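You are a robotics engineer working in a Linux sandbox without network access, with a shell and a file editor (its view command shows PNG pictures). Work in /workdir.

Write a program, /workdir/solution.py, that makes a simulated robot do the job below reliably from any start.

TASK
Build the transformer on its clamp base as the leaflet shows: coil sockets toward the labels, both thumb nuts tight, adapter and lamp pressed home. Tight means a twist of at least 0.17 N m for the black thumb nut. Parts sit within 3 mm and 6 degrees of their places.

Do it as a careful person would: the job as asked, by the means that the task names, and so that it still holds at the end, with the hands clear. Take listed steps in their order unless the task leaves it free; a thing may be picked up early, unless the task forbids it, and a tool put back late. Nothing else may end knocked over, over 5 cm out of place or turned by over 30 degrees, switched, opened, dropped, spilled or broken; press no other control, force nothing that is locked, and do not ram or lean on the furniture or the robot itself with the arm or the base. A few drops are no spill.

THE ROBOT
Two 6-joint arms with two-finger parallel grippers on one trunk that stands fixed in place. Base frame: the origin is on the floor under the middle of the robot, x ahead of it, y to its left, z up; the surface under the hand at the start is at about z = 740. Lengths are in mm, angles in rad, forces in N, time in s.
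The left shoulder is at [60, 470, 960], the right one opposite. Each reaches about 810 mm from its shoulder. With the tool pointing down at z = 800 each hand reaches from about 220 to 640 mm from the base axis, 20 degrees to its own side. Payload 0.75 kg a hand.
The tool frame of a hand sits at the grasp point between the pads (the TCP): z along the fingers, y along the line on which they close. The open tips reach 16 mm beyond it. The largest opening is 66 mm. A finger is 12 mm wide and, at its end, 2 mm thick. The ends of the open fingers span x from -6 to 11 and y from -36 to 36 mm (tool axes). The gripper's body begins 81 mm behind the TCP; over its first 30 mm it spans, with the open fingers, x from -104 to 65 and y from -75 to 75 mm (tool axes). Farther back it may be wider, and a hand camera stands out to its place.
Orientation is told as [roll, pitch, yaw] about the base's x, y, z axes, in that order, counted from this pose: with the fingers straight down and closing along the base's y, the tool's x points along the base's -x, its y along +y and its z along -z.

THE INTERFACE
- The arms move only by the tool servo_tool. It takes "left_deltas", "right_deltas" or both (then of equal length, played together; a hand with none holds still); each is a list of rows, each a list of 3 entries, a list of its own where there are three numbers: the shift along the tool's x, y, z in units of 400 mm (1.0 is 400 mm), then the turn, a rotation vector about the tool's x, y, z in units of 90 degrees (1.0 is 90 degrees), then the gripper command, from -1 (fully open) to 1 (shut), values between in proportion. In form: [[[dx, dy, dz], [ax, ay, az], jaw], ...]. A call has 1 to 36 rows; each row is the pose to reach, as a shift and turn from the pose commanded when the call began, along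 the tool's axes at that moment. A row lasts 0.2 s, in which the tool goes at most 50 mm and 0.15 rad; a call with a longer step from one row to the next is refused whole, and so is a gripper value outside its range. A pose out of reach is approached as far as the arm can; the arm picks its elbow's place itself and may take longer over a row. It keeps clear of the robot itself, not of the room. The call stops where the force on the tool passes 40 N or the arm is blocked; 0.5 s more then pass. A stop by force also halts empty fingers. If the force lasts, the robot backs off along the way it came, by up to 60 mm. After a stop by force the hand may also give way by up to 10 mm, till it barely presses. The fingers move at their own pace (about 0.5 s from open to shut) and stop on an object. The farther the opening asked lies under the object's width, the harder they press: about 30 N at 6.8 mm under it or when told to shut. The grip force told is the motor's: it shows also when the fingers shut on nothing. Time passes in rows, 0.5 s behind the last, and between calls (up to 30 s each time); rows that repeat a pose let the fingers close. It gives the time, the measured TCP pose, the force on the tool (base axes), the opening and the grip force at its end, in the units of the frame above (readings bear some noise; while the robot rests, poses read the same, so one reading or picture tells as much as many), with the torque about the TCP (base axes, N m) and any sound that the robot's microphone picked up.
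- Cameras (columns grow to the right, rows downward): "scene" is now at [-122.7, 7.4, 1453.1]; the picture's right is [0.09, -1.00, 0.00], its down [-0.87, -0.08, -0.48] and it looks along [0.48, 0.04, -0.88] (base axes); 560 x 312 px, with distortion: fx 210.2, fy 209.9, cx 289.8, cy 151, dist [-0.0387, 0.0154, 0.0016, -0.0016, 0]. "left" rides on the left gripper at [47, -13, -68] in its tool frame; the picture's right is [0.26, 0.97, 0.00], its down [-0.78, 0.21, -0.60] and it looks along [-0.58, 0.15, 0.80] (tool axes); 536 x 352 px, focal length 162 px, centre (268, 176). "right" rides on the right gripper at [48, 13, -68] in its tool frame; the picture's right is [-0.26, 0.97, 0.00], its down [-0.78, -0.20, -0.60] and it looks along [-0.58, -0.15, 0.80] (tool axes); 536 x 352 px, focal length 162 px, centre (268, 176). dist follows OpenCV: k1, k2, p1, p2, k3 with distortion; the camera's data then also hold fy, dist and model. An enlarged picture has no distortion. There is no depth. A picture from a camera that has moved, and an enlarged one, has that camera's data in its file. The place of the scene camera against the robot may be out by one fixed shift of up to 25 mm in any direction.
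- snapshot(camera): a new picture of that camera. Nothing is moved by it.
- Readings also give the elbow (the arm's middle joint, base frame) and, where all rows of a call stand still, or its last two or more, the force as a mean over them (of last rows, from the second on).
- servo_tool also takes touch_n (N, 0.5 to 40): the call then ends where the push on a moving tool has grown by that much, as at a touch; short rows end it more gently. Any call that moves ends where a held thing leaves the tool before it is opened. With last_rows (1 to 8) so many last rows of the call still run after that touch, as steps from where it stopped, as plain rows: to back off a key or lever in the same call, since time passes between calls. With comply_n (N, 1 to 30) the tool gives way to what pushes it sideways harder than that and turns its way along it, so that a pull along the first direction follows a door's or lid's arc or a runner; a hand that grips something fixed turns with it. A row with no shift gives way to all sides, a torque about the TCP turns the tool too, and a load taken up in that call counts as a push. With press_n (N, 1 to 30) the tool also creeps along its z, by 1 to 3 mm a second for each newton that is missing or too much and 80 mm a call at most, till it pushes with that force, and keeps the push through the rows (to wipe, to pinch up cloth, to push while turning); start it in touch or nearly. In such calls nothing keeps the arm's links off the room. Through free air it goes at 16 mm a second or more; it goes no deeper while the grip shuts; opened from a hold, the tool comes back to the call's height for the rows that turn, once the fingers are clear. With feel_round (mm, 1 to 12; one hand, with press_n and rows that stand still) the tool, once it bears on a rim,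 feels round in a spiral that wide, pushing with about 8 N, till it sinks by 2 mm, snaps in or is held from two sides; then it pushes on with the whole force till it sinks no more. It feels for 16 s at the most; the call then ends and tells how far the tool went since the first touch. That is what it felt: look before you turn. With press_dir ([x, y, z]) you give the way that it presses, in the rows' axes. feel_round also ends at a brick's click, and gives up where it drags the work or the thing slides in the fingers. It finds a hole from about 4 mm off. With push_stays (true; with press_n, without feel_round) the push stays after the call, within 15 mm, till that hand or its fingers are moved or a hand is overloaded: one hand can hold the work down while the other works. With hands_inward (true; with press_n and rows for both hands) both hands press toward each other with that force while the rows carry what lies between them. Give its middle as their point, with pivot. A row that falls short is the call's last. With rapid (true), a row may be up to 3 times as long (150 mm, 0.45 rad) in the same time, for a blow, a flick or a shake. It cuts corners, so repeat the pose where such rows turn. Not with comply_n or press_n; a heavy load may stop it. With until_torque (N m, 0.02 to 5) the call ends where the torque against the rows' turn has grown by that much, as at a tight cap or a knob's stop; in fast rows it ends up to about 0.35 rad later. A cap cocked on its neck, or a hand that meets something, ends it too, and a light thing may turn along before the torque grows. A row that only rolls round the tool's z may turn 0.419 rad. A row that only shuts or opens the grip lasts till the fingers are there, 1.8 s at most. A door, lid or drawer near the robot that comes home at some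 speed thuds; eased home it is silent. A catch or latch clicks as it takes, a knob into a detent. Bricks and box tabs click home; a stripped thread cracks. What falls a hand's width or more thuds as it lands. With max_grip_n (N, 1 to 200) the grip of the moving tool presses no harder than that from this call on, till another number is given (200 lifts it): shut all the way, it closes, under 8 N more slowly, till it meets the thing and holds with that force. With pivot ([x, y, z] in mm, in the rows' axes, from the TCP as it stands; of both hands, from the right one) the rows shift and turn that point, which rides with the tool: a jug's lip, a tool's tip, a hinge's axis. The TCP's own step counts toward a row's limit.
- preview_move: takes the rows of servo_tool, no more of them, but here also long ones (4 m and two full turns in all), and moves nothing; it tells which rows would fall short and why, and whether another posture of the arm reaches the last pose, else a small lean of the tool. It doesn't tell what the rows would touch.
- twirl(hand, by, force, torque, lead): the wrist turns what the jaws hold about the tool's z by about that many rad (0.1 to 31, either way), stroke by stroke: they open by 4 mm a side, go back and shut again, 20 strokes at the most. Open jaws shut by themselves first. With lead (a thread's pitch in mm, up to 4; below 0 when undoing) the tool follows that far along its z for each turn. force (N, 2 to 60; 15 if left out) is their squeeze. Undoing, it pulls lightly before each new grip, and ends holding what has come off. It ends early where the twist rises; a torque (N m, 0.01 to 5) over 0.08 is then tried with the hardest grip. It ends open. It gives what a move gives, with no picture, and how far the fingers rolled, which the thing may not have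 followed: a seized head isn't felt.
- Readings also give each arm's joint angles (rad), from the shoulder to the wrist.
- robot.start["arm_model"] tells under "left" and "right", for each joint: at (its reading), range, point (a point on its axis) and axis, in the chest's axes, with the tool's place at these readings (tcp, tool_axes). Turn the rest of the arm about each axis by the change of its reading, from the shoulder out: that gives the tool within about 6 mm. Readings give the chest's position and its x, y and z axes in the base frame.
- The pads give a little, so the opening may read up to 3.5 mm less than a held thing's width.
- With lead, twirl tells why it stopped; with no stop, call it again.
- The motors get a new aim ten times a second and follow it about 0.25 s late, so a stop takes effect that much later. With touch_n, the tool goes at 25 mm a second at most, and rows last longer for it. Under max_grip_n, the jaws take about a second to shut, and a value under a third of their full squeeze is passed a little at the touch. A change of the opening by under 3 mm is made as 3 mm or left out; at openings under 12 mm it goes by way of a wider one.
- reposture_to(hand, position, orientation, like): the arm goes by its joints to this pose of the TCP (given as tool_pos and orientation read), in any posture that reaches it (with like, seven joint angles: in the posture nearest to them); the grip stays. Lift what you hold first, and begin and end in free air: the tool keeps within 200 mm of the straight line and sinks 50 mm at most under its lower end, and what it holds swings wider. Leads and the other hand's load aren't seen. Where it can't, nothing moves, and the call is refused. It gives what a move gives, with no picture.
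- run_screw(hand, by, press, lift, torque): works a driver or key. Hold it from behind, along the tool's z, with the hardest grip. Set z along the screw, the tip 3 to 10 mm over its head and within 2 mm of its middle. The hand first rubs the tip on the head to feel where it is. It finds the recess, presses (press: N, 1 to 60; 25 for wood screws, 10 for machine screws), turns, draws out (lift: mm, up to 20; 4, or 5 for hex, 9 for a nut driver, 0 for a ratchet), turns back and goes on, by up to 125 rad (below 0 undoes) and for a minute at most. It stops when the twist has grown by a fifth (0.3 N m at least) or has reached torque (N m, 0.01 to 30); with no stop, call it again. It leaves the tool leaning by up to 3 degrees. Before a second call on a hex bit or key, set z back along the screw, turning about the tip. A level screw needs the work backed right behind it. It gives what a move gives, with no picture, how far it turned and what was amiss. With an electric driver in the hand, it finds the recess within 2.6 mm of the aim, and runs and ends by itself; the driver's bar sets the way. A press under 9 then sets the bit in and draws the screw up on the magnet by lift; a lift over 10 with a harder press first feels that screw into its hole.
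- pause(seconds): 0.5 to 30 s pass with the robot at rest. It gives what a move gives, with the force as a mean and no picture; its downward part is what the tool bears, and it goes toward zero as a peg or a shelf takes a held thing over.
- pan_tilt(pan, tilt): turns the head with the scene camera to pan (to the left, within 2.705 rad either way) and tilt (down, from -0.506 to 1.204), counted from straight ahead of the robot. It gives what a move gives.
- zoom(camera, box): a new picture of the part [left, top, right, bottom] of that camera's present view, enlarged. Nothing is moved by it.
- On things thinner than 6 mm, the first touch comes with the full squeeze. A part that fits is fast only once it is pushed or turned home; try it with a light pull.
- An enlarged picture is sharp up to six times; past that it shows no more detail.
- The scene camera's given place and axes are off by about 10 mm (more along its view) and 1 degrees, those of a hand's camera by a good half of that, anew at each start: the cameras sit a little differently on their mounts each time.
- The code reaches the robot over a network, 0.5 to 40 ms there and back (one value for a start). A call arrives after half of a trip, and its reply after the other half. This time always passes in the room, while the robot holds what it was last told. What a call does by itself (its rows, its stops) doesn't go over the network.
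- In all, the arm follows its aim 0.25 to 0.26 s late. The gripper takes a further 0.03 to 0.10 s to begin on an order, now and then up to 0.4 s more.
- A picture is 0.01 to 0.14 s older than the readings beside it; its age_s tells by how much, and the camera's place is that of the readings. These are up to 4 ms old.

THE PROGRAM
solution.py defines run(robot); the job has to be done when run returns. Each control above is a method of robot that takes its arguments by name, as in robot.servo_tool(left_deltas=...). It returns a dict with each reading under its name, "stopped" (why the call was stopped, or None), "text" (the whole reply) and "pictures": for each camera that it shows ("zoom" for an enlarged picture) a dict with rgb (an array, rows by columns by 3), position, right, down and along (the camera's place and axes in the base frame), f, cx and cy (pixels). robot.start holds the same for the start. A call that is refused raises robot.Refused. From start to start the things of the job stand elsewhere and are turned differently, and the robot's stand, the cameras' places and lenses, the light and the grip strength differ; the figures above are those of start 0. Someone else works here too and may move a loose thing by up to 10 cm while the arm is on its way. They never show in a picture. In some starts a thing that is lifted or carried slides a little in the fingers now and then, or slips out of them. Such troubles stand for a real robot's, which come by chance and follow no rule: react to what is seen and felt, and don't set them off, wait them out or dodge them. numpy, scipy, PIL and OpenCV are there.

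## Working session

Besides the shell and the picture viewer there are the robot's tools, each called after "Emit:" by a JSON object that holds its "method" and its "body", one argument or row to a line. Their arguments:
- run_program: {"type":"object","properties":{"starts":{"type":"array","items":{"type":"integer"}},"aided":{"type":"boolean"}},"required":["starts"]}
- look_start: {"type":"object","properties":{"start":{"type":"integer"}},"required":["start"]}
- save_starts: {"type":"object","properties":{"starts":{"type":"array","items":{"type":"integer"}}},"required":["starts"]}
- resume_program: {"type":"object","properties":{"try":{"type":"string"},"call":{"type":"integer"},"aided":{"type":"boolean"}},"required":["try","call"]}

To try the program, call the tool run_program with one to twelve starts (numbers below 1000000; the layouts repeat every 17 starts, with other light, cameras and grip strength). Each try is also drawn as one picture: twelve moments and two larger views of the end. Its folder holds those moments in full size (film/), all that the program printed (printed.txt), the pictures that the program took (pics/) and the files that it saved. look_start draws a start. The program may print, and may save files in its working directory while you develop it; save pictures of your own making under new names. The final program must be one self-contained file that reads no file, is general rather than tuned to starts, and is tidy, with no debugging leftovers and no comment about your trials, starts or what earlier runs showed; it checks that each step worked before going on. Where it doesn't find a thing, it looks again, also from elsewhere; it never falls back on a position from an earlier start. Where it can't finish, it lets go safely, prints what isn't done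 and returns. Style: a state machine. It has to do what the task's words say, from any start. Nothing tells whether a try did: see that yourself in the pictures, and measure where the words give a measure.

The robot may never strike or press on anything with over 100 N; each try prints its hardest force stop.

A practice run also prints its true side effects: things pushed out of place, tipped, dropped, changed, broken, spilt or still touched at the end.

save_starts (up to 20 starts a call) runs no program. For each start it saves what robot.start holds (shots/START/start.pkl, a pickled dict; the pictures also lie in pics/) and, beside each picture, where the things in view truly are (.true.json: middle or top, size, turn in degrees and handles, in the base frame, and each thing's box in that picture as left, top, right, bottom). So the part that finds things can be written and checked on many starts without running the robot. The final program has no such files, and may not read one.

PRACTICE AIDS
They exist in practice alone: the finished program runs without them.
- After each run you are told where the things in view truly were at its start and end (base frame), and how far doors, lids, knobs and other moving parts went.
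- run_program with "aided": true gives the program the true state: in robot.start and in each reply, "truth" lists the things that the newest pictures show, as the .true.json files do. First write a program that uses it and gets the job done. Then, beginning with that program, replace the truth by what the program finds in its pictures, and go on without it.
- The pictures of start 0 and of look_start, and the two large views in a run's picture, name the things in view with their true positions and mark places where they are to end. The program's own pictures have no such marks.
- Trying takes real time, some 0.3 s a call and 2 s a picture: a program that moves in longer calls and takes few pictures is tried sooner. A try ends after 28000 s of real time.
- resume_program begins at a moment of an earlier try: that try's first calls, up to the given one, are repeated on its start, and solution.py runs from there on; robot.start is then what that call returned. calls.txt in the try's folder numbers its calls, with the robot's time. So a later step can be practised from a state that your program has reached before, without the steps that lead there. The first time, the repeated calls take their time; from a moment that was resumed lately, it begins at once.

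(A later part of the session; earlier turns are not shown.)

View /workdir/runs/030_start0/film.png

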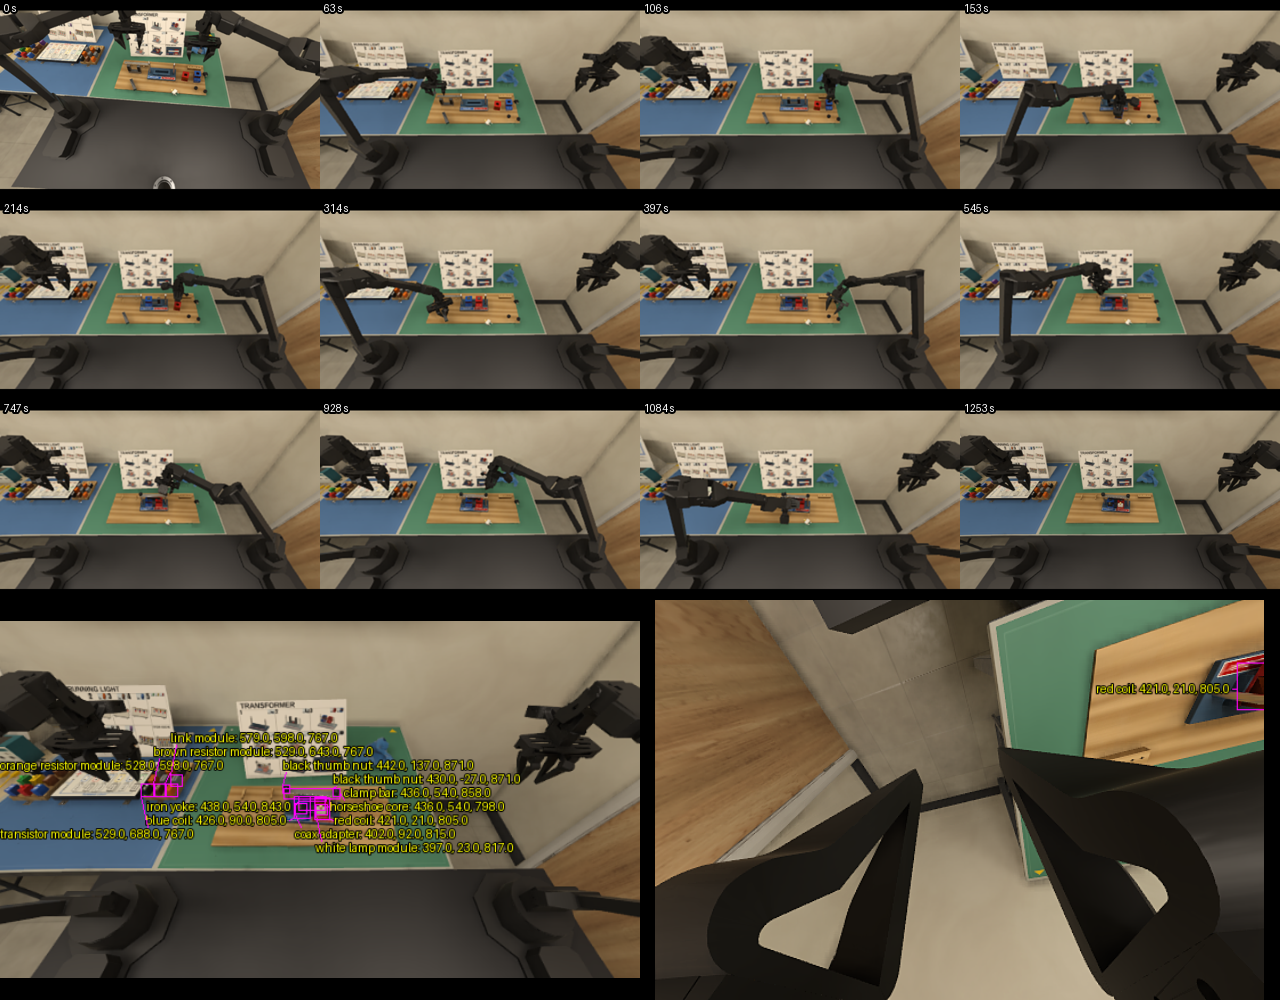

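```bash
cd /workdir && cat tmp/tr.sh && W=150 tmp/tr.sh 030_start0 | wc -l && cat src/e_arm.py
```

```text
#!/bin/bash
# usage: tr.sh run [from-call] [all]
f=$(ls -d /workdir/runs/$1* | head -1)/trace.txt
awk -v n=${2:-0} '{c=substr($1,2)+0} c>=n' $f | { if [ -z "$3" ]; then grep -v -E ' fit .* (ok|hid) '; else cat; fi; } | sed 's/  */ /g; s/\[ /[/g; s/-0\. /0 /g; s/\. / /g' | cut -c1-${W:-150}
485


# ---------------------------------------------------------------------------
# Kinematics, for whole arrays of postures at once
# ---------------------------------------------------------------------------

SHOULDERS = {"left": np.array([60.0, 470.0, 960.0]), "right": np.array([60.0, -470.0, 960.0])}
UPPER_ARM, ELBOW_SET, FOREARM, HAND_LENGTH = np.hypot(60, 300), np.arctan2(60, 300), 300.0, 199.7
TOOL_IN_WRIST, TOOL_DOWN = rot_y(90 * DEG), rot_y(np.pi)
LOWEST = np.array([-2.0, -1.5, 0.42, -2.9, 0.22, -2.95])
HIGHEST = np.array([2.0, 1.15, 2.95, 2.9, 2.0, 2.95])


def spin(axis, angles):
    i, j = (axis + 1) % 3, (axis + 2) % 3
    R = np.zeros(np.shape(angles) + (3, 3))
    R[..., axis, axis] = 1
    R[..., i, i] = R[..., j, j] = np.cos(angles)
    R[..., j, i] = np.sin(angles)
    R[..., i, j] = -R[..., j, i]
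    return R


def chain(q):
    """Tool pose, elbow, wrist and joint axes, from the shoulder."""
    q = np.moveaxis(np.asarray(q, float), -1, 0)
    waist = spin(2, q[0])
    elbow = waist @ spin(1, q[1]) @ np.array([60.0, 0, 300])
    forearm = waist @ spin(1, q[1] + q[2] - 90 * DEG)
    wrist = elbow + FOREARM * forearm[..., 0]
    pitched = forearm @ spin(0, q[3]) @ spin(1, q[4])
    T = np.zeros(q.shape[1:] + (4, 4))
    T[..., :3, :3] = pitched @ spin(0, q[5]) @ TOOL_IN_WRIST
    T[..., :3, 3], T[..., 3, 3] = wrist + HAND_LENGTH * pitched[..., 0], 1
    axes = [waist[..., 2], waist[..., 1], waist[..., 1], forearm[..., 0], pitched[..., 1], pitched[..., 0]]
    return T, elbow, wrist, np.stack(axes, -2)


def forward(q):
    return chain(q)[0]


def jacobian(q):
    """Change of the tool's pose, along its own axes, per change of each joint."""
    T, elbow, wrist, axes = chain(q)
    levers = T[:3, 3] - np.array([np.zeros(3), np.zeros(3), elbow, wrist, wrist, wrist])
    return np.hstack([np.cross(axes, levers) @ T[:3, :3], axes @ T[:3, :3]]).T


def inverse(T):
    """Joint angles with the elbow up and the wrist bent forward; a stretched arm if out of reach."""
    wrist = T[..., :3, 3] - HAND_LENGTH * T[..., :3, 2]
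    out, up = np.hypot(wrist[..., 0], wrist[..., 1]), wrist[..., 2]
    cosine = (out ** 2 + up ** 2 - UPPER_ARM ** 2 - FOREARM ** 2) / (2 * UPPER_ARM * FOREARM)
    bend = np.arccos(np.clip(cosine, -1, 0.99))
    waist = np.arctan2(wrist[..., 1], wrist[..., 0])
    lift = np.arctan2(out, up) - np.arctan2(FOREARM * np.sin(bend), UPPER_ARM + FOREARM * np.cos(bend))
    M = np.swapaxes(spin(2, waist) @ spin(1, lift + bend - 90 * DEG), -1, -2) @ T[..., :3, :3] @ TOOL_IN_WRIST.T
    return np.stack([waist, lift - ELBOW_SET, bend + ELBOW_SET, np.arctan2(M[..., 1, 0], -M[..., 2, 0]),
                     np.arccos(np.clip(M[..., 0, 0], -1, 1)), np.arctan2(M[..., 0, 1], M[..., 0, 2])], -1)


def strain(q, leeway=0.0):
    """A cost that rises toward the limits of the joints and is infinite near them."""
    spare = np.minimum(q - LOWEST, HIGHEST - q) - (0, 0.03, 0.1, 0.1, 0.08, 0.1)
    cost = (ramp(spare, 0.35, 0) ** 2).sum(-1) + 0.04 * q[..., 3] ** 2
    return np.where((spare > -leeway).all(-1), cost, np.inf)


def blend(A, B, part):
    return nudge(A, part * change_between(A, B))


# ---------------------------------------------------------------------------
# Driving an arm
# ---------------------------------------------------------------------------

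class Setback(Exception):
    """A step has not worked; the job may go on after a fresh look."""


class Linkage(Node):
    """The joints: their readings, and the offsets by which the true angles differ."""

    def __init__(self, belief, root, read):
        self.belief, self.parent, self.read, self.offsets = belief, root, read, np.zeros(6)
        self.slot = belief.add(self, np.diag([0.02, 0.02, 0.02, 0.03, 0.03, 0.04]) ** 2)

    @property
    def local(self):
        return forward(self.read + self.offsets)

    def slope(self):
        return adjoint(self.place) @ jacobian(self.read + self.offsets)

    def shift(self, change):
        self.offsets = self.offsets + change


class Drive:
    """How far the aim must lead each soft joint: its sag, plus its friction in the way it moves.

    A Kalman filter learns the rest: a drift of the tool's pose that changes as the aim moves on,
    and for each joint an offset and more or less friction."""

    STIFFNESS = np.array([100.0, 265, 227, 50, 100, 20])  # N m / rad
    SAG = np.array([0, 26, 9.5, 38, 17.6, 0]) / 1000  # rad, with the hand 500 mm out from the joint
    FRICTION = np.array([2.3, 2.9, 2.8, 2.3, 2.9, 2.6]) / 1000
    LOAD_FRICTION = np.array([0, 17.3, 5.6, 0, 0, 0]) / 1000
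    SCATTER = np.diag(np.repeat([0.7, 0.002, 0.001, 0.0007], [3, 3, 6, 6]) ** 2)
    MEMORY = np.repeat([30.0, 1000, 1e5], 6)  # mm

    def __init__(self):
        self.learned, self.covariance = np.zeros(18), self.SCATTER.copy()

    def slope(self, q, way):
        to_tool = np.kron(np.eye(2), forward(q)[:3, :3].T)
        return np.c_[np.linalg.solve(jacobian(q), to_tool), np.eye(6), np.diag(way)]

    def lead(self, q, way, push, weight):
        """push is the force that the tool is to exert and weight what it carries, in N."""
        T, elbow, wrist, axes = chain(q)
        joints = np.array([np.zeros(3), np.zeros(3), elbow, wrist, wrist, wrist])
        lever = (np.cross((wrist + T[:3, 3]) / 2 - joints, UP) * axes).sum(1) / 500
        bend = jacobian(q)[:3].T @ ((push + weight * UP) @ T[:3, :3]) / 1000 / self.STIFFNESS
        friction = self.FRICTION + self.LOAD_FRICTION * np.abs(lever) * (1 + weight / 25)
        return self.SAG * lever + bend + way * friction + self.slope(q, way) @ self.learned

    def forget(self, distance):
        kept = np.exp(-distance / self.MEMORY)
        self.learned *= kept
        self.covariance = self.covariance * np.outer(kept, kept) + self.SCATTER * (1 - kept ** 2)

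    def learn(self, q, way, moved, shortfall):
        """Returns the part of the joints' shortfall that is real, not rounding of the encoders."""
        H = self.slope(q, way) * moved[:, None]
        cross = self.covariance @ H.T
        gain = cross @ np.linalg.inv(H @ cross + 0.001 ** 2 * np.eye(6))
        self.learned += gain @ shortfall
        self.covariance -= gain @ cross.T
        return H @ gain @ shortfall


class Arm:
    CAMERAS = {
        "left": pose((47.4, -12.5, -68), Rotation.from_euler("ZX", (75.16, -36.63), degrees=True).as_matrix()),
        "right": pose((47.3, 12.5, -67.8), Rotation.from_euler("ZX", (104.84, -36.62), degrees=True).as_matrix())}
    SLACK = spread(0.7, 0.2)
    ROUNDING = 0.0014  # of the joint readings

    def __init__(self, robot, side, belief):
        self.robot, self.side = robot, side
        self.root = Node(belief, None, pose(SHOULDERS[side]), spread((3, 3, 4), 0.3))
        self.joints = Linkage(belief, self.root, self.reading(robot.start))
        self.tool = Node(belief, self.joints, np.eye(4), self.SLACK)
        self.camera = Node(belief, self.tool, self.CAMERAS[side], spread((4, 4, 9), 0.6))
        self.drive, self.push, self.way = Drive(), np.zeros(3), np.zeros(6)
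        self.aim = self.goal = self.joints.read
        self.jaw, self.load, self.reply, self.synced = FULL_OPENING, None, robot.start, False
        self.grudges = []  # poses of the tool at which something has failed

    @property
    def place(self):
        return self.tool.place

    @property
    def opening(self):
        return self.reply[self.side + "_gripper_width"]

    @property
    def posture(self):
        return self.joints.read + self.joints.offsets

    @property
    def twist(self):
        """The torque against a clockwise roll."""
        return -self.place[:3, 2] @ self.reply[self.side + "_wrist_torque"]

    def reading(self, reply):
        """The joint readings, refined by the finer reading of the tool's pose."""
        mirror = -1 if self.side == "left" else 1
        q = np.delete(reply[self.side + "_joint angles"], 2) * (mirror, 1, 1, mirror, 1, mirror)
        told = pose(reply[self.side + "_tool_pos"] - SHOULDERS[self.side],
                    Rotation.from_euler("xyz", reply[self.side + "_orientation"]).as_matrix() @ TOOL_DOWN)
        weights = np.array([0.004] * 3 + [1.0] * 3)
        J, miss = jacobian(q) * weights[:, None], change_between(forward(q), told) * weights
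        return q + np.linalg.solve(J.T @ J + np.eye(6), J.T @ miss)

    def take_over(self):
        """Sets the servo's aim to a known pose near the present one, as rows count from it."""
        aim = self.aim_for(self.joints.read, np.zeros(6))
        T = forward(aim)
        try:
            self.reply = self.robot.reposture_to(
                hand=self.side, position=(T[:3, 3] + SHOULDERS[self.side]).tolist(),
                orientation=Rotation.from_matrix(T[:3, :3] @ TOOL_DOWN).as_euler("xyz").tolist(),
                like=list(self.reply[self.side + "_joint angles"]))
        except self.robot.Refused:
            return
        self.aim, self.way, self.goal, self.synced = aim, np.zeros(6), self.joints.read, True
        self.check_stop()
        self.note(self.reading(self.reply))

    def check_stop(self):
        """After a stop the servo aims at the pose in which the arm has come to rest."""
        if self.reply["stopped"]:
            self.aim = self.goal = self.reading(self.reply)
            self.note(self.aim)
            self.synced = False
            raise Setback(f"the {self.side} arm was stopped: {self.reply['stopped']}")

    def posture_for(self, T):
        return inverse(inv(self.root.place) @ T @ inv(self.tool.local))

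    def place_at(self, q):
        return self.root.place @ forward(q) @ self.tool.local

    def send(self, aims, jaws=None, **options):
        """Plays one row for each aim, split into as many rows and calls as the servo needs."""
        rows, last = [], self.aim
        for aim, jaw in zip(aims, jaws or [self.jaw] * len(aims)):
            step = change_between(forward(last), forward(aim))
            pure_roll = norm(step[:5] * (1, 1, 1, 200, 200)) < 1e-6
            count = int(max(norm(step[:3]) / 47, norm(step[3:]) / (0.41 if pure_roll else 0.142))) + 1
            rows += [(last + (aim - last) * (k + 1) / count, jaw) for k in range(count)]
            last = aim
        while rows:
            origin, deltas = forward(self.aim), []
            while rows and len(deltas) < 36 and not (deltas and norm(deltas[-1][1]) > 1.7):
                self.aim, self.jaw = rows.pop(0)
                step = change_between(origin, forward(self.aim))
                deltas.append([list(step[:3] / 400), list(step[3:] / (90 * DEG)), 1 - 2 * self.jaw / FULL_OPENING])
            self.reply = self.robot.servo_tool(**{self.side + "_deltas": deltas}, **options)
            self.check_stop()
        return self.reading(self.reply)

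    def note(self, read):
        distance = norm((read - self.joints.read) * (500, 500, 300, 200, 200, 100))
        self.tool.fade(np.exp(-distance / 100), self.SLACK)
        self.tool.doubt(spread(0.4, 0.1))
        self.joints.read = read

    def aim_for(self, goal, way):
        return goal + self.drive.lead(goal, way, self.push, self.load.kind.weight if self.load else 0)

    def follow(self, postures, free=True, dwell=0):
        """Goes through the postures, a row for each. A move that is not free may meet resistance."""
        start = last = self.joints.read if free else self.goal
        rows, way = [], self.way
        for goal in np.asarray(postures) - self.joints.offsets:
            moving = np.abs(goal - last) > 0.0003
            way, last = np.where(moving, np.sign(goal - last), way), np.where(moving, goal, last)
            rows.append((goal, way))
        step = change_between(forward(self.aim), forward(self.aim_for(goal, way)))
        self.drive.forget(norm(step[:3]) + 380 * norm(step[3:]) + 0.5)
        read = self.send([self.aim_for(*row) for row in rows + rows[-1:] * dwell])
        self.goal, self.way = goal, way
        if free and self.synced:
            moved = last != start
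            real = self.drive.learn(goal, way, moved, goal - read)
            read = np.clip(np.where(moved, goal - real, start), read - self.ROUNDING, read + self.ROUNDING)
        self.note(read)

    def travel(self, waypoints):
        """Goes along straight lines in joint space, easing in and out of each."""
        postures, last = [], self.posture
        for q in waypoints:
            along_way = forward(np.linspace(last, q, 8))
            steps = np.array([change_between(a, b) for a, b in zip(along_way, along_way[1:])])
            rows = max(np.linalg.norm(steps[:, :3], axis=1).sum() / 34, np.linalg.norm(steps[:, 3:], axis=1).sum() / 0.115,
                       np.abs(q - last).max() / 0.14)
            speed = np.minimum(np.minimum(np.arange(int(rows) + 3) + 1, np.arange(int(rows) + 3)[::-1] + 0.7), 3)
            postures += [last + (q - last) * part for part in speed.cumsum() / speed.sum()]
            last = q
        self.follow(postures, dwell=1)

    def slide(self, T, pace=10.0, free=True, dwell=0):
        """Takes the tool straight to T at pace mm a row."""
        start = self.place if free else self.place_at(self.goal + self.joints.offsets)
        step = change_between(start, T)
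        count = int(max(norm(step[:3]), 120 * norm(step[3:])) / pace) + 1
        postures = np.array([self.posture_for(blend(start, T, (k + 1) / count)) for k in range(count)])
        beyond = np.maximum(LOWEST - postures, postures - HIGHEST).max() > 0.07
        if beyond or np.abs(np.diff(postures, axis=0, prepend=[self.posture])).max() > 1:
            raise Setback(f"the {self.side} arm cannot reach")
        self.follow(postures, free, dwell)

    def roll(self, angle, pace=0.41, **options):
        """Turns the last joint alone to an angle."""
        way = np.r_[self.way[:5], np.sign(angle - self.posture[5])]
        goal = np.r_[self.goal[:5], angle - self.joints.offsets[5]]
        aim = np.r_[self.aim[:5], self.aim_for(goal, way)[5]]
        read = self.send(np.linspace(self.aim, aim, int(abs(aim[5] - self.aim[5]) / pace) + 2)[1:], **options)
        self.goal, self.way = goal, way
        self.note(np.clip(np.r_[self.joints.read[:5], goal[5]], read - self.ROUNDING, read + self.ROUNDING))

    def squeeze(self, opening, **options):
        """Opens or shuts the fingers and leaves the aim as it is."""
        read = self.send([self.aim] * 2, [opening] * 2, **options)
        self.note(np.clip(self.joints.read, read - self.ROUNDING, read + self.ROUNDING))

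    def set_jaw(self, opening, **options):
        """Opens or shuts the fingers while the joints rest in the middle of their friction."""
        self.way, self.goal = np.zeros(6), self.joints.read
        aim = self.aim_for(self.goal, self.way)
        opening = float(np.clip(opening, 0, FULL_OPENING))
        read = self.send([aim] * 3, [self.jaw, opening, opening], **options)
        self.note(np.clip(self.goal, read - self.ROUNDING, read + self.ROUNDING))
```

```bash
cd /workdir && W=150 tmp/tr.sh 030_start0 | grep -v -E '== |  off \[|locate|width' | sed -n 1,175p
```

```text
[15 10s] fit s leaflet JUMP n134 s0.85 v1.00 m719 [-7 0.6 -7 -0.1 7.9 0.7]
[36 59s] core left at [451.2 266.9 784 0 0 90.3] grasp [35 -1.9 32.2 123.4 123.4 -8.1] rest False
[43 67s] off [-2.9 -0.7 -18.9 0 0.1 0 ]
[45 69s] off [-1.9 0.2 -16.2 0.1 0.1 0 ]
[47 70s] off [-0.5 0.4 0 0 0.2 0 ]
[50 74s] in hand [-0.4 0.3 0.1 0.2 0.3 0.5]
[53 79s] off seat [-0.1 0 32.9 0 0.4 -0.2] F [1.1, -0.2, -1.9] T[0 0 33.] y0 t0
[56 80s] off seat [0.2 0.5 28 -0.1 0.2 -0.1] F [0.2, -1.5, -0.6] T[0 0 29.] y0 t0
[59 82s] off seat [0 0.2 23.8 0 0 0 ] F [1.2, -1.8, -0.5] T[0 0 25.] y0 t0
[62 83s] off seat [-0.2 -0.2 20.2 0.2 0.1 0 ] F [2.9, -1.9, -1.3] T[0 0 21.] y0 t0
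[65 85s] off seat [-0.4 0 12.3 -0.3 0.2 0.2] F [-3.7, 4.5, -2.7] T[0 0 14.] y0 t0
[68 87s] off seat [0.1 0.1 -1.2 -0.3 0 0.1] F [-1.0, 2.1, 1.5] T[0 0 0.] y0 t0
[71 90s] released [0.4 0.2 -1.2 -0.3 0.1 0.1] T[0 0 0.] y0 t0
[74 94s] check core 0.61 [0.2 0.1 -1.2 -0.2 0.1 0 ] T[0 0 0.] y0 t0
[74 94s] blue coil right at [448.8 -180.6 771 0.2 0 -89.9] grasp [0.5 0 26.4 0 165 0 ] rest [337.7 32.2 771 0 0 80 ]
[82 109s] off [-5.9 0.3 -17.6 -0.2 -0.1 -0.1]
[84 111s] off [-4.2 -0.5 -15.4 0 0.2 -0.2]
[86 112s] off [-0.1 -0.4 -0.3 0.1 0 0.3]
[89 115s] in hand [-0.1 -0.3 -0.3 0.1 0.1 0.2]
[98 131s] blue coil left at [338.3 32.3 770.9 -1.1 1.3 79.1] grasp [-3.2 0 25.9 180 0 0 ] rest False
[106 145s] off [-0.2 0.5 -18.9 0 -0.1 0.1]
[108 146s] off [1.6 -1 -14.8 0.5 0.3 0.2]
[110 148s] off [-1.2 0.9 -1.6 -0.1 -0.2 0.2]
[114 153s] in hand [0.9 0.2 -0.5 -0.2 -0.5 0.2]
[118 162s] off seat [1.2 1 61.3 0.6 0.5 0.1] F [-10.1, 8.5, -1.8] T[2 2 61.] y0 t0
[121 163s] off seat [-0.5 1.4 59.2 0.2 0.1 0.1] F [15.1, -15.3, -1.8] T[0 2 60.] y0 t0
[124 165s] off seat [-0.3 0.4 54 -0.1 0.1 0 ] F [-5.3, 5.1, 0.0] T[0 0 54.] y0 t1
[127 166s] off seat [0.2 -0.4 52.4 -0.1 -0.1 0 ] F [11.5, -10.9, -3.2] T[1 0 53.] y0 t1
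[130 168s] off seat [0.6 1 48.5 0.4 -0.2 0 ] F [1.1, 0.1, 8.4] T[1 2 49.] y0 t0
[130 168s] SETBACK blue coil it has come down on the rim
[137 172s] off seat [0.4 1 66.3 0.3 -0.1 0.1] F [14.6, -13.7, -3.3] T[1 0 67.] y0 t0
[140 174s] off seat [-0.2 0.6 57.6 -0.1 0.1 0.1] F [3.6, -2.5, 2.5] T[0 0 58.] y1 t1
[143 175s] off seat [-0.3 0.5 54.9 0 -0.1 0 ] F [15.8, -14.3, -2.1] T[0 0 55.] y0 t1
[146 177s] off seat [-0.4 -0.7 51.9 -0.1 0 0 ] F [1.2, -0.7, 2.5] T[0 0 52.] y0 t1
[149 179s] off seat [0.5 0.3 45.8 0 -0.2 -0.1] F [3.0, -2.0, 3.7] T[1 0 46.] y0 t1
[152 182s] off seat [0.6 0.6 -0.4 0 -0.1 0.2] F [2.7, 0.1, 8.0] T[1 0 0.] y0 t1
[155 186s] released [0.2 0.7 -0.6 0.2 -1.4 0.4] T[1 0 0.] y0 t1
[158 192s] check blue coil 0.65 [0.4 -0.1 -0.4 -3.3 -0.8 0 ] T[1 0 0.] y0 t1
[158 192s] red coil right at [427.8 -95.7 771 0.1 0.1 80.8] grasp [3.2 0 25.9 0 180 0 ] rest [368 -45.4 771 0 0 -40 ]
[166 207s] off [-0.2 -0.5 -19.5 0.1 0.2 -0.1]
[168 208s] off [-0.2 -0.6 -16.2 0.1 0.2 -0.1]
[170 210s] off [-0.4 0.1 0 0 0.2 0 ]
[172 214s] SETBACK red coil the right arm was stopped: stopped in row 6 (right hand): the held thing left the tool; the commanded pose is now the meas
[184 221s] red coil right at [424.2 -95.7 771 0.1 0 78.1] grasp [3.2 0 25.9 0 180 0 ] rest [368 -50.4 771 0 0 -40 ]
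[191 236s] off [-0.6 0 -19.4 0.1 0.1 0 ]
[193 238s] off [-0.4 0 -16.5 -0.1 0.1 0.1]
[195 239s] off [-0.2 -0.2 -0.1 0 0.1 0.1]
[198 242s] in hand [-0.1 -0.3 0 0.1 0.1 0.1]
[206 254s] red coil left at [367.9 -49.8 771 -0.6 -0.1 -40.5] grasp [-0.8 0 26.4 0 157.5 0 ] rest False
[214 268s] off [-7 -0.6 -15.7 0.2 0.2 -0.1]
[216 269s] off [-5.6 -0.4 -13.2 0.1 0.4 -0.1]
[218 271s] off [-0.5 -0.1 -0.3 0.1 -0.1 0.2]
[221 274s] in hand [0.1 0.2 0.3 0 0 0.3]
[224 280s] off seat [-0.9 1.2 62.4 0.2 0.3 0 ] F [2.1, -2.5, 3.1] T[-1 2 62.] y0 t1
[227 282s] off seat [1.5 -0.4 57.6 0 0 -0.1] F [-1.3, 1.5, 2.4] T[2 0 57.] y0 t1
[230 283s] off seat [0.4 1.1 56.2 0 0 -0.2] F [12.5, -12.5, -2.7] T[0 2 57.] y0 t1
[233 285s] off seat [-0.5 0.3 51.6 0.1 0.1 0 ] F [14.9, -11.8, -3.0] T[0 0 52.] y0 t1
[236 286s] off seat [0.6 -0.2 42.5 -0.2 0.1 -0.1] F [2.2, -1.7, 2.9] T[1 0 43.] y0 t1
[239 290s] off seat [0.9 1 -0.3 -0.2 -0.2 -0.1] F [1.7, -0.8, 9.7] T[1 2 0.] y0 t1
[242 294s] released [0.8 0.1 0.1 1.5 -0.3 0.3] T[1 0 0.] y0 t1
[245 298s] check red coil 0.68 [0.8 -0.6 0.2 -1.4 0.3 0.1] T[1 0 0.] y0 t1
[245 298s] yoke left at [336.4 255.9 757.9 1.2 -0.3 28.6] grasp [4.5 0 9.4 0 -172.5 0 ] rest False
[252 307s] off [0.7 -1 -18.1 0.2 0.3 0 ]
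[254 309s] off [0.4 -0.9 -15.7 -0.4 0.4 -0.2]
[256 310s] off [0.1 -0.4 1.2 -0.2 0 0.1]
[259 314s] in hand [0.6 0.3 1.9 0.2 -1.6 0.3]
[262 320s] off seat [1.8 0.6 12.2 0.2 0.1 0.3] F [3.0, -2.1, 1.7] T[2 1 12.] y180 t1
[265 321s] off seat [0.5 0.9 8.1 0.5 0.3 -0.2] F [15.1, -15.0, -3.9] T[1 1 8.] y180 t1
[268 322s] off seat [0.2 -0.1 4.2 0 0.2 -0.2] F [2.6, -3.0, 2.1] T[1 0 5.] y180 t1
[271 323s] off seat [0 0.3 0.9 0.1 0.2 0 ] F [1.3, -2.1, 1.5] T[0 0 1.] y180 t1
[274 324s] off seat [0.6 1.1 -0.8 0 0.5 0 ] F [3.1, -5.5, 7.4] T[1 1 0.] y180 t1
[277 328s] released [1 1.2 0.4 -0.4 0.1 0 ] T[1 1 0.] y180 t0
[280 334s] check yoke 0.75 [0.8 0.6 0.3 1.5 -0.8 -0.1] T[1 1 0.] y180 t0
[280 334s] bar left at [523.9 265.4 764.2 1.2 -1.2 -89.9] grasp [-4.5 0 9.4 179.6 0 11.8] rest False
[287 344s] off [2.7 0.6 -16.2 0.7 0.1 0.2]
[289 345s] off [2.7 -0.3 -16 1.1 0.1 0.2]
[291 347s] off [0.8 -0.1 0.7 0.7 0.1 0.2]
[294 350s] in hand [2.6 0 -0.1 2.1 0.1 0.6]
[297 354s] off seat [2 -1 37.2 0.2 0.1 0.2] F [2.8, -2.9, 4.1] T[3 0 38.] y0 t4
[300 355s] off seat [0.5 0 31.5 0.2 -0.1 0.2] F [3.4, -3.4, 3.3] T[1 1 32.] y0 t4
[303 357s] off seat [-0.3 -0.4 28 -0.5 0 -0.2] F [-7.5, 7.2, -0.8] T[0 1 29.] y-1 t3
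[306 358s] off seat [0.5 0.9 26.8 -0.1 -0.4 0.1] F [15.1, -13.9, -0.6] T[1 2 28.] y0 t4
[309 360s] off seat [1.3 0.1 23.8 -0.1 0.4 -0.2] F [4.1, -1.7, 12.4] T[1 2 24.] y0 t3
[309 360s] SETBACK bar it has come down on the rim
[316 364s] off seat [0.4 1 43.9 0.4 0.3 0.3] F [15.0, -15.5, -1.0] T[1 2 45.] y0 t4
[319 366s] off seat [0 0 34.4 -0.1 -0.1 -0.1] F [2.3, -2.9, 3.5] T[0 1 35.] y-1 t3
[322 367s] off seat [0.2 -0.3 29.9 0.3 -0.2 -0.1] F [3.1, -2.3, 3.3] T[1 1 31.] y-1 t3
[325 368s] off seat [1.6 0.6 26.7 0.5 -0.2 -0.1] F [-2.9, 3.1, 0.1] T[2 2 27.] y-1 t3
[328 370s] off seat [-0.5 -1 18.6 0.2 1.6 0.2] F [-3.8, 2.7, 1.1] T[0 1 18.] y0 t3
[331 372s] off seat [0.5 -0.7 2.4 -0.2 0.6 0.2] F [4.2, -5.5, 12.8] T[1 1 2.] y0 t2
[334 376s] released [0.9 0.5 1.6 -0.5 0.4 0.2] T[1 1 2.] y0 t0
[337 382s] check yoke 0.76 [0.6 0.6 0.6 0.6 -0.1 -0.1] bar 0.73 [1.5 0.2 2 0.8 0.2 0 ] T[1 1 2.] y0 t0
[337 382s] thumb nut right at [347.5 -169.9 756.5 0 0 20 ] grasp [2.4 -4.1 11.3 -128.7 74.3 53.3] rest False
[345 401s] off [-13.6 -0.1 -12.3 -0.1 0 -0.4]
[347 402s] off [-11.7 1.2 -10.2 0.5 -0.1 0.7]
[349 404s] off [-0.5 0.4 -0.4 0 -0.1 0.4]
[352 407s] in hand [-1.1 -0.3 0.7 0.4 -0.4 -0.2]
[355 414s] off seat [-1.1 0.4 33.3 0.1 0.1 0 ] F [-3.4, -5.7, 2.6] T[-1 0 34.] y90 t0
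[358 416s] off seat [1.2 -0.4 21.5 -0.1 -0.1 0 ] F [4.3, 4.7, 4.4] T[1 0 20.] y90 t1
[361 417s] off seat [0.5 0.4 18.2 0.1 -0.1 0 ] F [-15.1, -21.9, 1.5] T[0 1 18.] y90 t1
[364 418s] off seat [0.4 0.3 13.7 0.2 0 0 ] F [4.7, 7.7, 5.3] T[0 1 14.] y90 t1
[367 420s] off seat [0.7 -0.4 6.5 -0.6 -0.3 0 ] F [-5.9, -8.1, 2.6] T[0 0 8.] y85 t1
[370 421s] off seat [0.1 -0.3 5.2 -0.1 -0.2 0 ] F [2.7, 3.9, 8.7] T[0 0 6.] y84 t0
[373 424s] released [-0.1 -0.2 3.3 0.3 0 0 ] T[0 0 6.] y83 t0
[386 445s] stroke twist 0.08 24.1 h 4.2 T[0 0 6.] y218 t0
[396 457s] stroke twist 0.02 22.8 h 3.9 T[0 0 4.] y6 t0
[408 470s] stroke twist 0.07 22.6 h 3.3 T[0 0 4.] y141 t0
[422 484s] stroke twist 0.08 22.6 h 2.4 T[0 0 4.] y-84 t0
[432 495s] stroke twist 0.07 22.6 h 2.0 T[0 0 4.] y49 t0
[459 517s] tighten [0.06 0.06 0.06 0.07 0.1 0.05 0.08 0.1 0.06 0.08 0.1 0.09 0.06 -0.02] 22.2 None h 1.1 T[0 0 2.] y256 t0
[479 533s] tighten [0.02 -0.02 0.01 0 0.07 0.08 0.09 0.02 0.05 0.07 0.1 0.1 0.16 0.06] 23.8 None h 0.7 T[0 0 2.] y95 t0
[501 551s] tighten [0.08 0.09 0.09 0.04 0.08 0.09 0.05 0.05 0.04 0.08 0.05 0.06 0 0.06] 22.2 None h 1.7 T[0 0 2.] y-58 t0
[521 568s] tighten [0.03 0.04 0.04 0.01 0.02 0.02 0.01 0.06 0 0.04 0.02 0.06 0.02 0.04] 23.8 None h 1.3 T[0 -1 2.] y142 t0
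[543 586s] tighten [0.02 0.08 0.08 0.09 0.09 0.08 0.03 0.03 0.09 0.02 0.07 0.07 0.05 0.02] 22.2 None h 1.1 T[0 0 0.] y-12 t0
[565 603s] tighten [0.1 0.1 0.09 0.08 0.01 0.07 0.09 0.03 0.06 0.04 0.06 0.07 0.05 0.03] 23.8 None h 0.3 T[0 -1 0.] y187 t0
[586 620s] tighten [0.08 0 0.05 0.03 0.05 0.07 0.08 0.11 0.13 0.12 0.27 0.27 0.32 0.38 0.52] 22.3 None h -0.0 T[0 -1 0.] y57 t0
[591 629s] check thumb nut 0.72 [-0.1 -0.1 -1 0.7 0.2 0 ] T[0 -1 0.] y57 t0
[591 629s] thumb nut right at [326.5 -231.8 756.4 -0.9 0.2 14.1] grasp [5.7 0 10.7 0 -165 0 ] rest False
[599 641s] off [4.5 -0.2 -18.7 0.3 0.1 -0.9]
[601 642s] off [4 0.7 -15.9 -0.2 0.2 -0.4]
[603 644s] off [0.3 -0.4 -0.9 -0.1 -0.1 0.2]
[606 647s] in hand [0 -0.3 -0.9 -0.1 0.7 0 ]
[609 652s] off seat [-1.2 1.8 29.6 0.2 0.1 0 ] F [4.2, 3.5, 3.9] T[-1 1 30.] y67 t2
[612 654s] off seat [-1 0.4 23.2 0.1 0.2 0 ] F [18.0, 19.3, 1.2] T[-1 0 24.] y67 t2
[615 655s] off seat [0.1 -0.7 20.1 0 0.1 0 ] F [17.0, 17.6, 0.6] T[0 -1 22.] y67 t2
[618 656s] off seat [-0.4 0.1 16 0.1 0.2 0 ] F [3.8, 3.6, 4.5] T[-1 0 16.] y67 t2
[621 658s] off seat [0.1 -0.2 8.8 0.3 0.4 0 ] F [3.9, 3.4, 4.6] T[0 0 10.] y67 t2
[624 660s] off seat [-0.3 0.4 5.1 0.1 -0.4 0 ] F [-5.7, -6.4, 3.9] T[0 0 6.] y67 t0
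[627 663s] released [-0.5 0.3 4.6 0.1 -0.6 0 ] T[0 0 6.] y67 t0
[644 686s] stroke twist 0.04 23.4 h 4.7 T[0 0 6.] y184 t0
[654 698s] stroke twist 0.05 22.6 h 4.3 T[0 0 4.] y-41 t0
[668 713s] stroke twist 0.04 22.8 h 3.4 T[0 0 4.] y93 t0
[680 726s] stroke twist 0.06 22.8 h 2.7 T[0 0 4.] y227 t0
[696 742s] stroke twist 0.1 22.9 h 2.1 T[0 0 4.] y1 t0
[727 765s] tighten [0.05 0.03 0.04 0.02 0.08 0.07 0.06 0.1 0.09 0.09 0.06 0.08 0.01 0.06] 22.6 None h 1.4 T[0 0 2.] y210 t0
[747 782s] tighten [0.05 0.04 0.05 0.08 0.08 0.06 0.08 0.05 0.09 0.06 0.08 0.03 0.07 0.07] 24.0 None h 1.2 T[0 0 2.] y46 t0
[769 800s] tighten [0.02 0.03 0.09 0.02 0.06 0.06 0.07 0.07 0.09 0.03 0.06 0.05 0.05 0.06] 22.3 None h 0.6 T[0 0 2.] y255 t0
[791 817s] tighten [0.02 0.07 0.04 0 0.05 0.05 0.08 0.03 0.09 0.09 0.07 0.07 0.09 0.07] 22.9 None h 0.0 T[0 0 2.] y80 t0
[811 833s] tighten [0.03 0.03 0.07 0.07 0.05 0.06 0.01 0.08 0.03 0.06 0.1 0.05 0.06 0.03] 24.1 None h -0.4 T[0 0 0.] y-82 t0
[829 848s] tighten [0.04 0.02 0.01 0.03 0.04 0.02 0.06 0.03 0.04 0.06 0.03 0.05 0.08 0.06] 22.3 None h -0.5 T[0 -1 0.] y120 t0
[852 868s] tighten [0.04 0.03 0.05 0.02 0.11 0.14 0.23 0.28 0.33 0.33 0.27 0.2 0.15 0.05 0.35 0.39 0.44] 22.6 None h -1.0 T[0 1 0.] y24 t0
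[864 877s] thumb nut right at [441.7 -12.4 874.3 -2 0.4 -95.4] grasp [5.7 0 10.7 0 -165 0 ] rest False
[871 889s] off [4.8 -0.7 -18.9 0 -0.2 -0.4]
[873 890s] off [3.1 -0.4 -14.8 0 -0.2 0 ]
[875 892s] off [0.1 -1.8 2.4 0.5 -0.3 -0.1]
[878 896s] SETBACK thumb nut the right arm was stopped: stopped in row 6 (right hand): the held thing left the tool; the commanded pose is now the mea
[926 904s] thumb nut right at [436.7 -13.6 874 -1.7 1 -95.5] grasp [5.7 0 10.7 0 -165 0 ] rest False
[933 932s] off [5.5 0.1 -18.8 -0.4 -0.3 0.6]
[935 934s] off [3.5 -1 -15.5 0 -0.3 0.4]
[937 935s] off [0.1 0.5 -0.9 -0.1 -0.1 0.2]
[940 939s] in hand [-0.2 -0.2 -2 0.2 2.7 0.1]
[941 941s] SETBACK thumb nut the right arm was stopped: stopped in row 7 (right hand): the force on the tool passed its limit at 40 N (the readings ar
[942 943s] SETBACK thumb nut the right arm was stopped: stopped in row 5 (right hand): the held thing left the tool; the commanded pose is now the mea
[953 948s] fit s base JUMP n527 s0.69 v0.66 m41 [-4.2 -13 2.3 -0.1 0.3 -0.1]
[962 948s] thumb nut right at [425.5 -26.1 883.3 -2.5 1.4 -101.9] grasp [-0.3 0.5 12.4 -148.4 85.7 19.5] rest False
[965 962s] thumb nut right at [436.7 -26.4 872.1 -0.1 -0.4 -105.7] grasp [-0.5 0 12.4 -178.5 0 23.5] rest False
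[972 970s] off [-4.5 0.2 -18.1 -0.3 0.1 -0.5]
[974 971s] off [-3.7 -0.1 -15.4 0 0.1 -0.3]
[976 972s] off [-0.2 -0.7 0.5 0.1 0.1 -0.4]
[978 976s] SETBACK thumb nut the right arm was stopped: stopped in row 6 (right hand): the held thing left the tool; the commanded pose is now the mea
[993 991s] check thumb nut 0.61 [0.3 -0.3 -2 0.7 0.3 0 ] T[0 0 0.] y25 t0
[1016 1010s] tighten [0.36 0.31 0.2 0.13 0.15 0.41 0.33 0.56] 21.1 None h -2.0 T[0 0 0.] y17 t0
[1021 1016s] check thumb nut 0.58 [0 0 -2 -0.4 0.2 0 ] T[0 0 0.] y17 t0
[1021 1016s] SETBACK adapter no way to take it to its place
[1031 1021s] SETBACK adapter no way to take it to its place
[1040 1021s] adapter right at [477.1 -255 752.4 78.2 -56.4 -58.2] grasp [0 13.4 -3.2 69.3 -69.3 69.3] rest [349.7 -49.8 757.5 52.4 -90.7 -90.7]
[1047 1034s] off [0.5 -0.1 -19 -0.2 0 0.3]
[1049 1035s] off [0 -0.5 -16.2 -0.1 0 0.1]
[1051 1036s] off [-0.3 0.2 -4.4 -0.2 -0.1 -0.1]
[1055 1041s] in hand [-2.3 -0.4 -4.6 -0.7 0 -0.5]
[1063 1051s] adapter left at [349.2 -49.4 757.4 52.1 -90.5 -90.7] grasp [0 10.7 8.7 105.7 -105.7 35.9] rest False
[1071 1066s] off [-15 0.5 -11.3 0 -0.3 0.3]
[1073 1067s] off [-11.1 -0.5 -10.2 0.2 0 0.1]
[1075 1069s] off [0.2 1 0.1 0.1 0.3 -0.1]
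[1078 1072s] in hand [-1.1 0.2 0.9 0.1 0.4 -0.1]
```

```bash
cd /workdir && W=150 tmp/tr.sh 030_start0 1078 | grep -v -E '== |  off \[|width' | grep -v ' off \[' ; W=170 tmp/tr.sh 030_start0 852 all | sed -n 1,22p
```

```text
[1078 1072s] in hand [-1.1 0.2 0.9 0.1 0.4 -0.1]
[1081 1081s] fit l adapter NO n39 s0.22 v0.88 m10 [-3.4 0.3 -0.4 -0.7 -7.6 -0.7]
[1083 1081s] off seat [-1.5 7.6 32.1 -1.8 -0.7 1.6] F [0.2, -2.3, 4.3] T[-2 10 32.] y182 t4
[1086 1082s] off seat [0.9 -0.5 31 -0.1 0 -0.1] F [5.4, -10.9, -4.8] T[0 3 32.] y180 t2
[1089 1084s] off seat [-0.3 0.4 23.1 -2.5 -0.2 -0.2] F [0.1, -2.5, 3.8] T[-1 3 24.] y180 t4
[1091 1085s] fit l blue coil JUMP n70 s0.68 v0.23 m99 [0.3 -0.2 0.3 -0.7 -3.5 0.3]
[1092 1085s] off seat [-0.2 2.6 21.8 -3.8 0.4 -0.5] F [1.3, -2.2, 2.7] T[-1 3 21.] y180 t2
[1094 1087s] fit l blue coil JUMP n90 s0.66 v0.31 m45 [1 -0.1 0.9 0 -3.1 -0.4]
[1095 1087s] off seat [0.7 0.8 17.8 -3.5 0 0.4] F [2.4, -0.6, 3.7] T[0 1 16.] y180 t2
[1098 1089s] off seat [1.4 -0.8 15 -0.5 -0.7 0.1] F [-3.7, 0.7, 10.1] T[1 0 12.] y180 t6
[1098 1089s] SETBACK adapter it has come down on the rim
[1105 1093s] off seat [0.7 0.4 32.4 -0.4 0 0.2] F [5.5, -10.1, -5.9] T[1 -1 30.] y179 t6
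[1108 1094s] off seat [0.4 0.2 24 -0.4 -0.1 0.3] F [-0.6, -1.7, 4.2] T[-1 0 21.] y180 t7
[1111 1096s] off seat [-0.4 -0.2 20.8 -0.2 0.1 0 ] F [-0.2, -1.5, 4.6] T[-1 0 18.] y179 t7
[1114 1097s] off seat [0.1 -0.2 16.9 -0.4 0.1 0.2] F [-6.7, 8.6, 4.2] T[-1 1 14.] y179 t7
[1117 1099s] off seat [2.7 3.6 16.5 0.7 -0.5 -0.3] F [-5.6, 6.9, 8.8] T[3 3 14.] y179 t8
[1117 1099s] SETBACK adapter it has come down on the rim
[1124 1103s] off seat [0.6 -0.9 32.2 0 0.1 -0.1] F [5.0, -9.9, -6.4] T[1 -2 29.] y179 t7
[1127 1104s] off seat [-0.3 0.4 24.6 0 0 0 ] F [-4.0, 5.3, 3.1] T[-1 0 21.] y179 t8
[1130 1106s] off seat [-0.4 0 20 0 0.1 0 ] F [-4.5, 6.5, 4.2] T[-1 0 17.] y179 t8
[1133 1107s] off seat [-0.2 -0.3 17.2 -0.2 0 0.1] F [-5.7, 7.9, 4.4] T[-1 1 14.] y179 t8
[1136 1109s] off seat [2.7 3.2 16.8 0.4 -0.4 -0.3] F [-6.3, 7.2, 8.6] T[3 3 14.] y179 t8
[1136 1109s] SETBACK adapter it has come down on the rim
[1155 1130s] locate scene adapter 1.28 [366.1 -73.3 757.5 69.3 -69.3 -69.3] 0.64
[1155 1130s] adapter left at [365.6 -73 757.5 69.2 -69.1 -69.2] grasp [0 8.7 10.7 95.8 95.8 -47.3] rest False
[1170 1151s] in hand [0.1 0.2 0.1 0.1 -0.3 0 ]
[1173 1161s] fit l blue coil JUMP n189 s0.65 v0.78 m569 [-1.8 -0.3 -2.7 0.6 7.7 1.1]
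[1174 1161s] off seat [-1.6 -0.8 30.3 8.1 -0.9 -1.4] F [-1.3, -2.8, 4.6] T[-1 1 29.] y-1 t9
[1177 1163s] off seat [-0.2 -0.8 23.6 -0.5 -0.1 0.1] F [-1.6, 0.2, -6.5] T[0 1 23.] y1 t1
[1180 1164s] off seat [-0.8 -0.2 19.7 -0.5 0.1 0.2] F [0.1, 2.9, 2.8] T[-1 2 19.] y1 t1
[1183 1165s] off seat [0.1 0.7 17.7 0.4 0 -0.1] F [1.0, 0.1, 3.5] T[0 2 17.] y1 t2
[1186 1167s] off seat [0.5 -0.5 12.5 -0.3 -0.1 -0.4] F [-8.9, 9.9, 8.2] T[1 1 12.] y1 t2
[1189 1168s] off seat [0.7 -0.5 6.6 0.5 0.3 -0.2] F [-6.7, 10.4, 6.2] T[1 1 5.] y1 t0
[1190 1170s] push 6 [-1.8, 1.6, 0.3] None T[1 1 5.] y1 t0
[1192 1170s] off seat [0.6 -0.3 6.1 -0.4 0.1 -0.2] F [-1.8, 1.6, 0.3] T[1 1 5.] y1 t0
[1193 1171s] push 12 [-0.1, 3.5, 14.4] None T[1 1 4.] y1 t0
[1195 1171s] off seat [0.5 -0.2 4.8 -0.3 0 -0.1] F [-0.1, 3.5, 14.4] T[1 1 4.] y1 t0
[1196 1172s] push 18 [3.1, 0.2, 18.1] None T[1 1 3.] y1 t1
[1198 1172s] off seat [0.4 -0.4 4.3 0.1 -0.1 -0.1] F [3.1, 0.2, 18.1] T[1 1 3.] y1 t1
[1199 1174s] push 24 [5.9, -9.2, 8.8] snap T[0 0 -1.] y1 t1
[1202 1177s] released [-0.8 -1.1 0.1 -1.4 -0.9 0.9] T[0 0 -1.] y1 t1
[1205 1183s] check adapter 0.61 [-0.9 -2 -0.7 -0.7 -0.6 0.5] T[0 0 -1.] y1 t1
[1205 1183s] SETBACK lamp no way to take it to its place
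[1216 1189s] locate scene lamp 1.27 [308.1 -20.2 757.5 37.9 104.1 104.1] 0.66
[1216 1189s] lamp left at [307 -20.6 756.1 36.1 104.5 103.3] grasp [0 13.2 3.9 90.7 -90.7 52.4] rest False
[1230 1207s] in hand [-0.2 0.4 -0.2 0.9 -2.3 0.2]
[1233 1213s] off seat [-0.4 -1.5 33.4 0.1 -0.4 -0.1] F [0.5, -2.1, 2.8] T[1 0 33.] y181 t2
[1236 1214s] off seat [-1.2 -0.3 25.1 -0.5 0.1 -0.2] F [-3.7, 9.2, 3.5] T[1 1 24.] y180 t3
[1239 1216s] off seat [0.3 0.2 19 -0.4 -0.2 -0.1] F [-3.8, 10.7, 4.1] T[2 1 18.] y181 t2
[1242 1217s] off seat [-0.1 0.2 17.2 0 -0.2 0 ] F [-3.4, 10.3, 3.9] T[2 1 17.] y181 t2
[1245 1219s] off seat [0.9 0.4 11.9 -0.1 -0.3 -0.2] F [-4.4, 11.9, 6.3] T[3 1 11.] y181 t2
[1248 1220s] off seat [0.9 0.2 11.6 0.4 -0.6 -0.1] F [-8.6, 15.5, 12.3] T[3 1 11.] y181 t2
[1248 1220s] SETBACK lamp it does not go down
[1255 1224s] off seat [0.6 0.7 31.9 -0.2 0.1 -0.1] F [-0.9, 1.2, -6.1] T[2 2 31.] y181 t2
[1258 1226s] off seat [0.5 -0.3 24.3 -0.2 -0.1 -0.2] F [1.4, -3.2, 3.0] T[3 0 23.] y181 t2
[1261 1227s] off seat [0.5 0.2 20.7 0 -0.3 -0.2] F [-2.4, 8.2, 3.4] T[3 1 19.] y181 t2
[1264 1228s] off seat [-0.1 0.1 16.4 0.1 0.1 0.2] F [-3.8, 11.4, 2.8] T[2 1 16.] y182 t2
[1267 1230s] off seat [0.4 0.3 11.9 0.1 0 0.2] F [-2.2, 8.0, 4.7] T[3 1 11.] y182 t2
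[1270 1231s] off seat [0.8 0.5 9.6 0.2 -0.1 0.1] F [-6.3, 13.8, 9.8] T[3 1 9.] y181 t2
[1271 1233s] push 6 [-0.8, 3.6, 8.9] None T[3 1 5.] y182 t2
[1273 1233s] off seat [0.6 0.3 6.1 0.1 -0.1 0.2] F [-0.8, 3.6, 8.9] T[3 1 5.] y182 t2
[1274 1234s] push 12 [2.5, -6.0, 14.4] None T[3 1 5.] y181 t1
[1276 1234s] off seat [0.6 0.3 6 0.2 -0.2 0.1] F [2.5, -6.0, 14.4] T[3 1 5.] y181 t1
[1277 1235s] push 18 [5.4, -10.7, 17.9] None T[2 0 3.] y181 t1
[1279 1235s] off seat [0 -0.4 3.7 0.8 0 0.3] F [5.4, -10.7, 17.9] T[2 0 3.] y181 t1
[1280 1237s] push 24 [7.9, -15.1, 9.6] snap T[0 -1 -1.] y181 t2
[1283 1240s] released [-2.1 -0.9 0 0.9 0.5 -0.5] T[0 0 -1.] y180 t1
[1287 1249s] check lamp 0.81 [-1.5 -1.3 -0.4 1.1 0 -0.6] T[0 0 -1.] y180 t1
[852 868s] tighten [0.04 0.03 0.05 0.02 0.11 0.14 0.23 0.28 0.33 0.33 0.27 0.2 0.15 0.05 0.35 0.39 0.44] 22.6 None h -1.0 T[0 1 0.] y24 t0
[854 870s] == check (1293)
[854 870s] == choose (1295)
[854 870s] == search (1295)
[864 877s] fit s board ok n425 s0.75 v0.94 m0 [0.7 -0.3 -1 0 0.1 0 ]
[864 877s] fit s leaflet ok n138 s0.87 v1.00 m0 [1.4 0.2 -1.4 -0.1 0 -0.1]
[864 877s] fit s base ok n543 s0.74 v0.63 m1 [-0.9 -0.4 2.1 0 0.2 -0.3]
[864 877s] fit s lamp ok n133 s0.65 v1.00 m2 [2.6 -0.6 -4.3 0.5 1 0 ]
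[864 877s] fit s adapter ok n114 s0.64 v1.00 m2 [0.1 -2.8 -1 -0.4 0.2 -0.6]
[864 877s] locate scene thumb nut 1.15 [446.2 -12.2 876.1 0 0 -90.5] 0.77
[864 877s] fit s thumb nut ok n65 s0.76 v1.00 m0 [1.5 0 -1.5 -0.1 0.2 -0.9]
[864 877s] == check (1308)
[864 877s] == choose (1308)
[864 877s] thumb nut right at [441.7 -12.4 874.3 -2 0.4 -95.4] grasp [5.7 0 10.7 0 -165 0 ] rest False
[864 877s] == approach (1309)
[867 886s] fit r thumb nut ok n64 s0.71 v1.00 m2 [4.2 -0.3 -4 0.2 -0.7 -1.2]
[867 886s] == grasp (1319)
[870 889s] fit r fingers ok n147 s0.61 v1.00 m6 [0 0.2 -0.5 -0.1 -0.3 0.2]
[871 889s] fit r thumb nut ok n70 s0.71 v1.00 m1 [0.4 0.1 -0.8 0.3 0.1 -0.2]
[871 889s] off [4.8 -0.7 -18.9 0 -0.2 -0.4]
[873 890s] fit r thumb nut ok n74 s0.73 v1.00 m0 [-0.1 0.2 0.3 0 -0.1 0 ]
[873 890s] off [3.1 -0.4 -14.8 0 -0.2 0 ]
```

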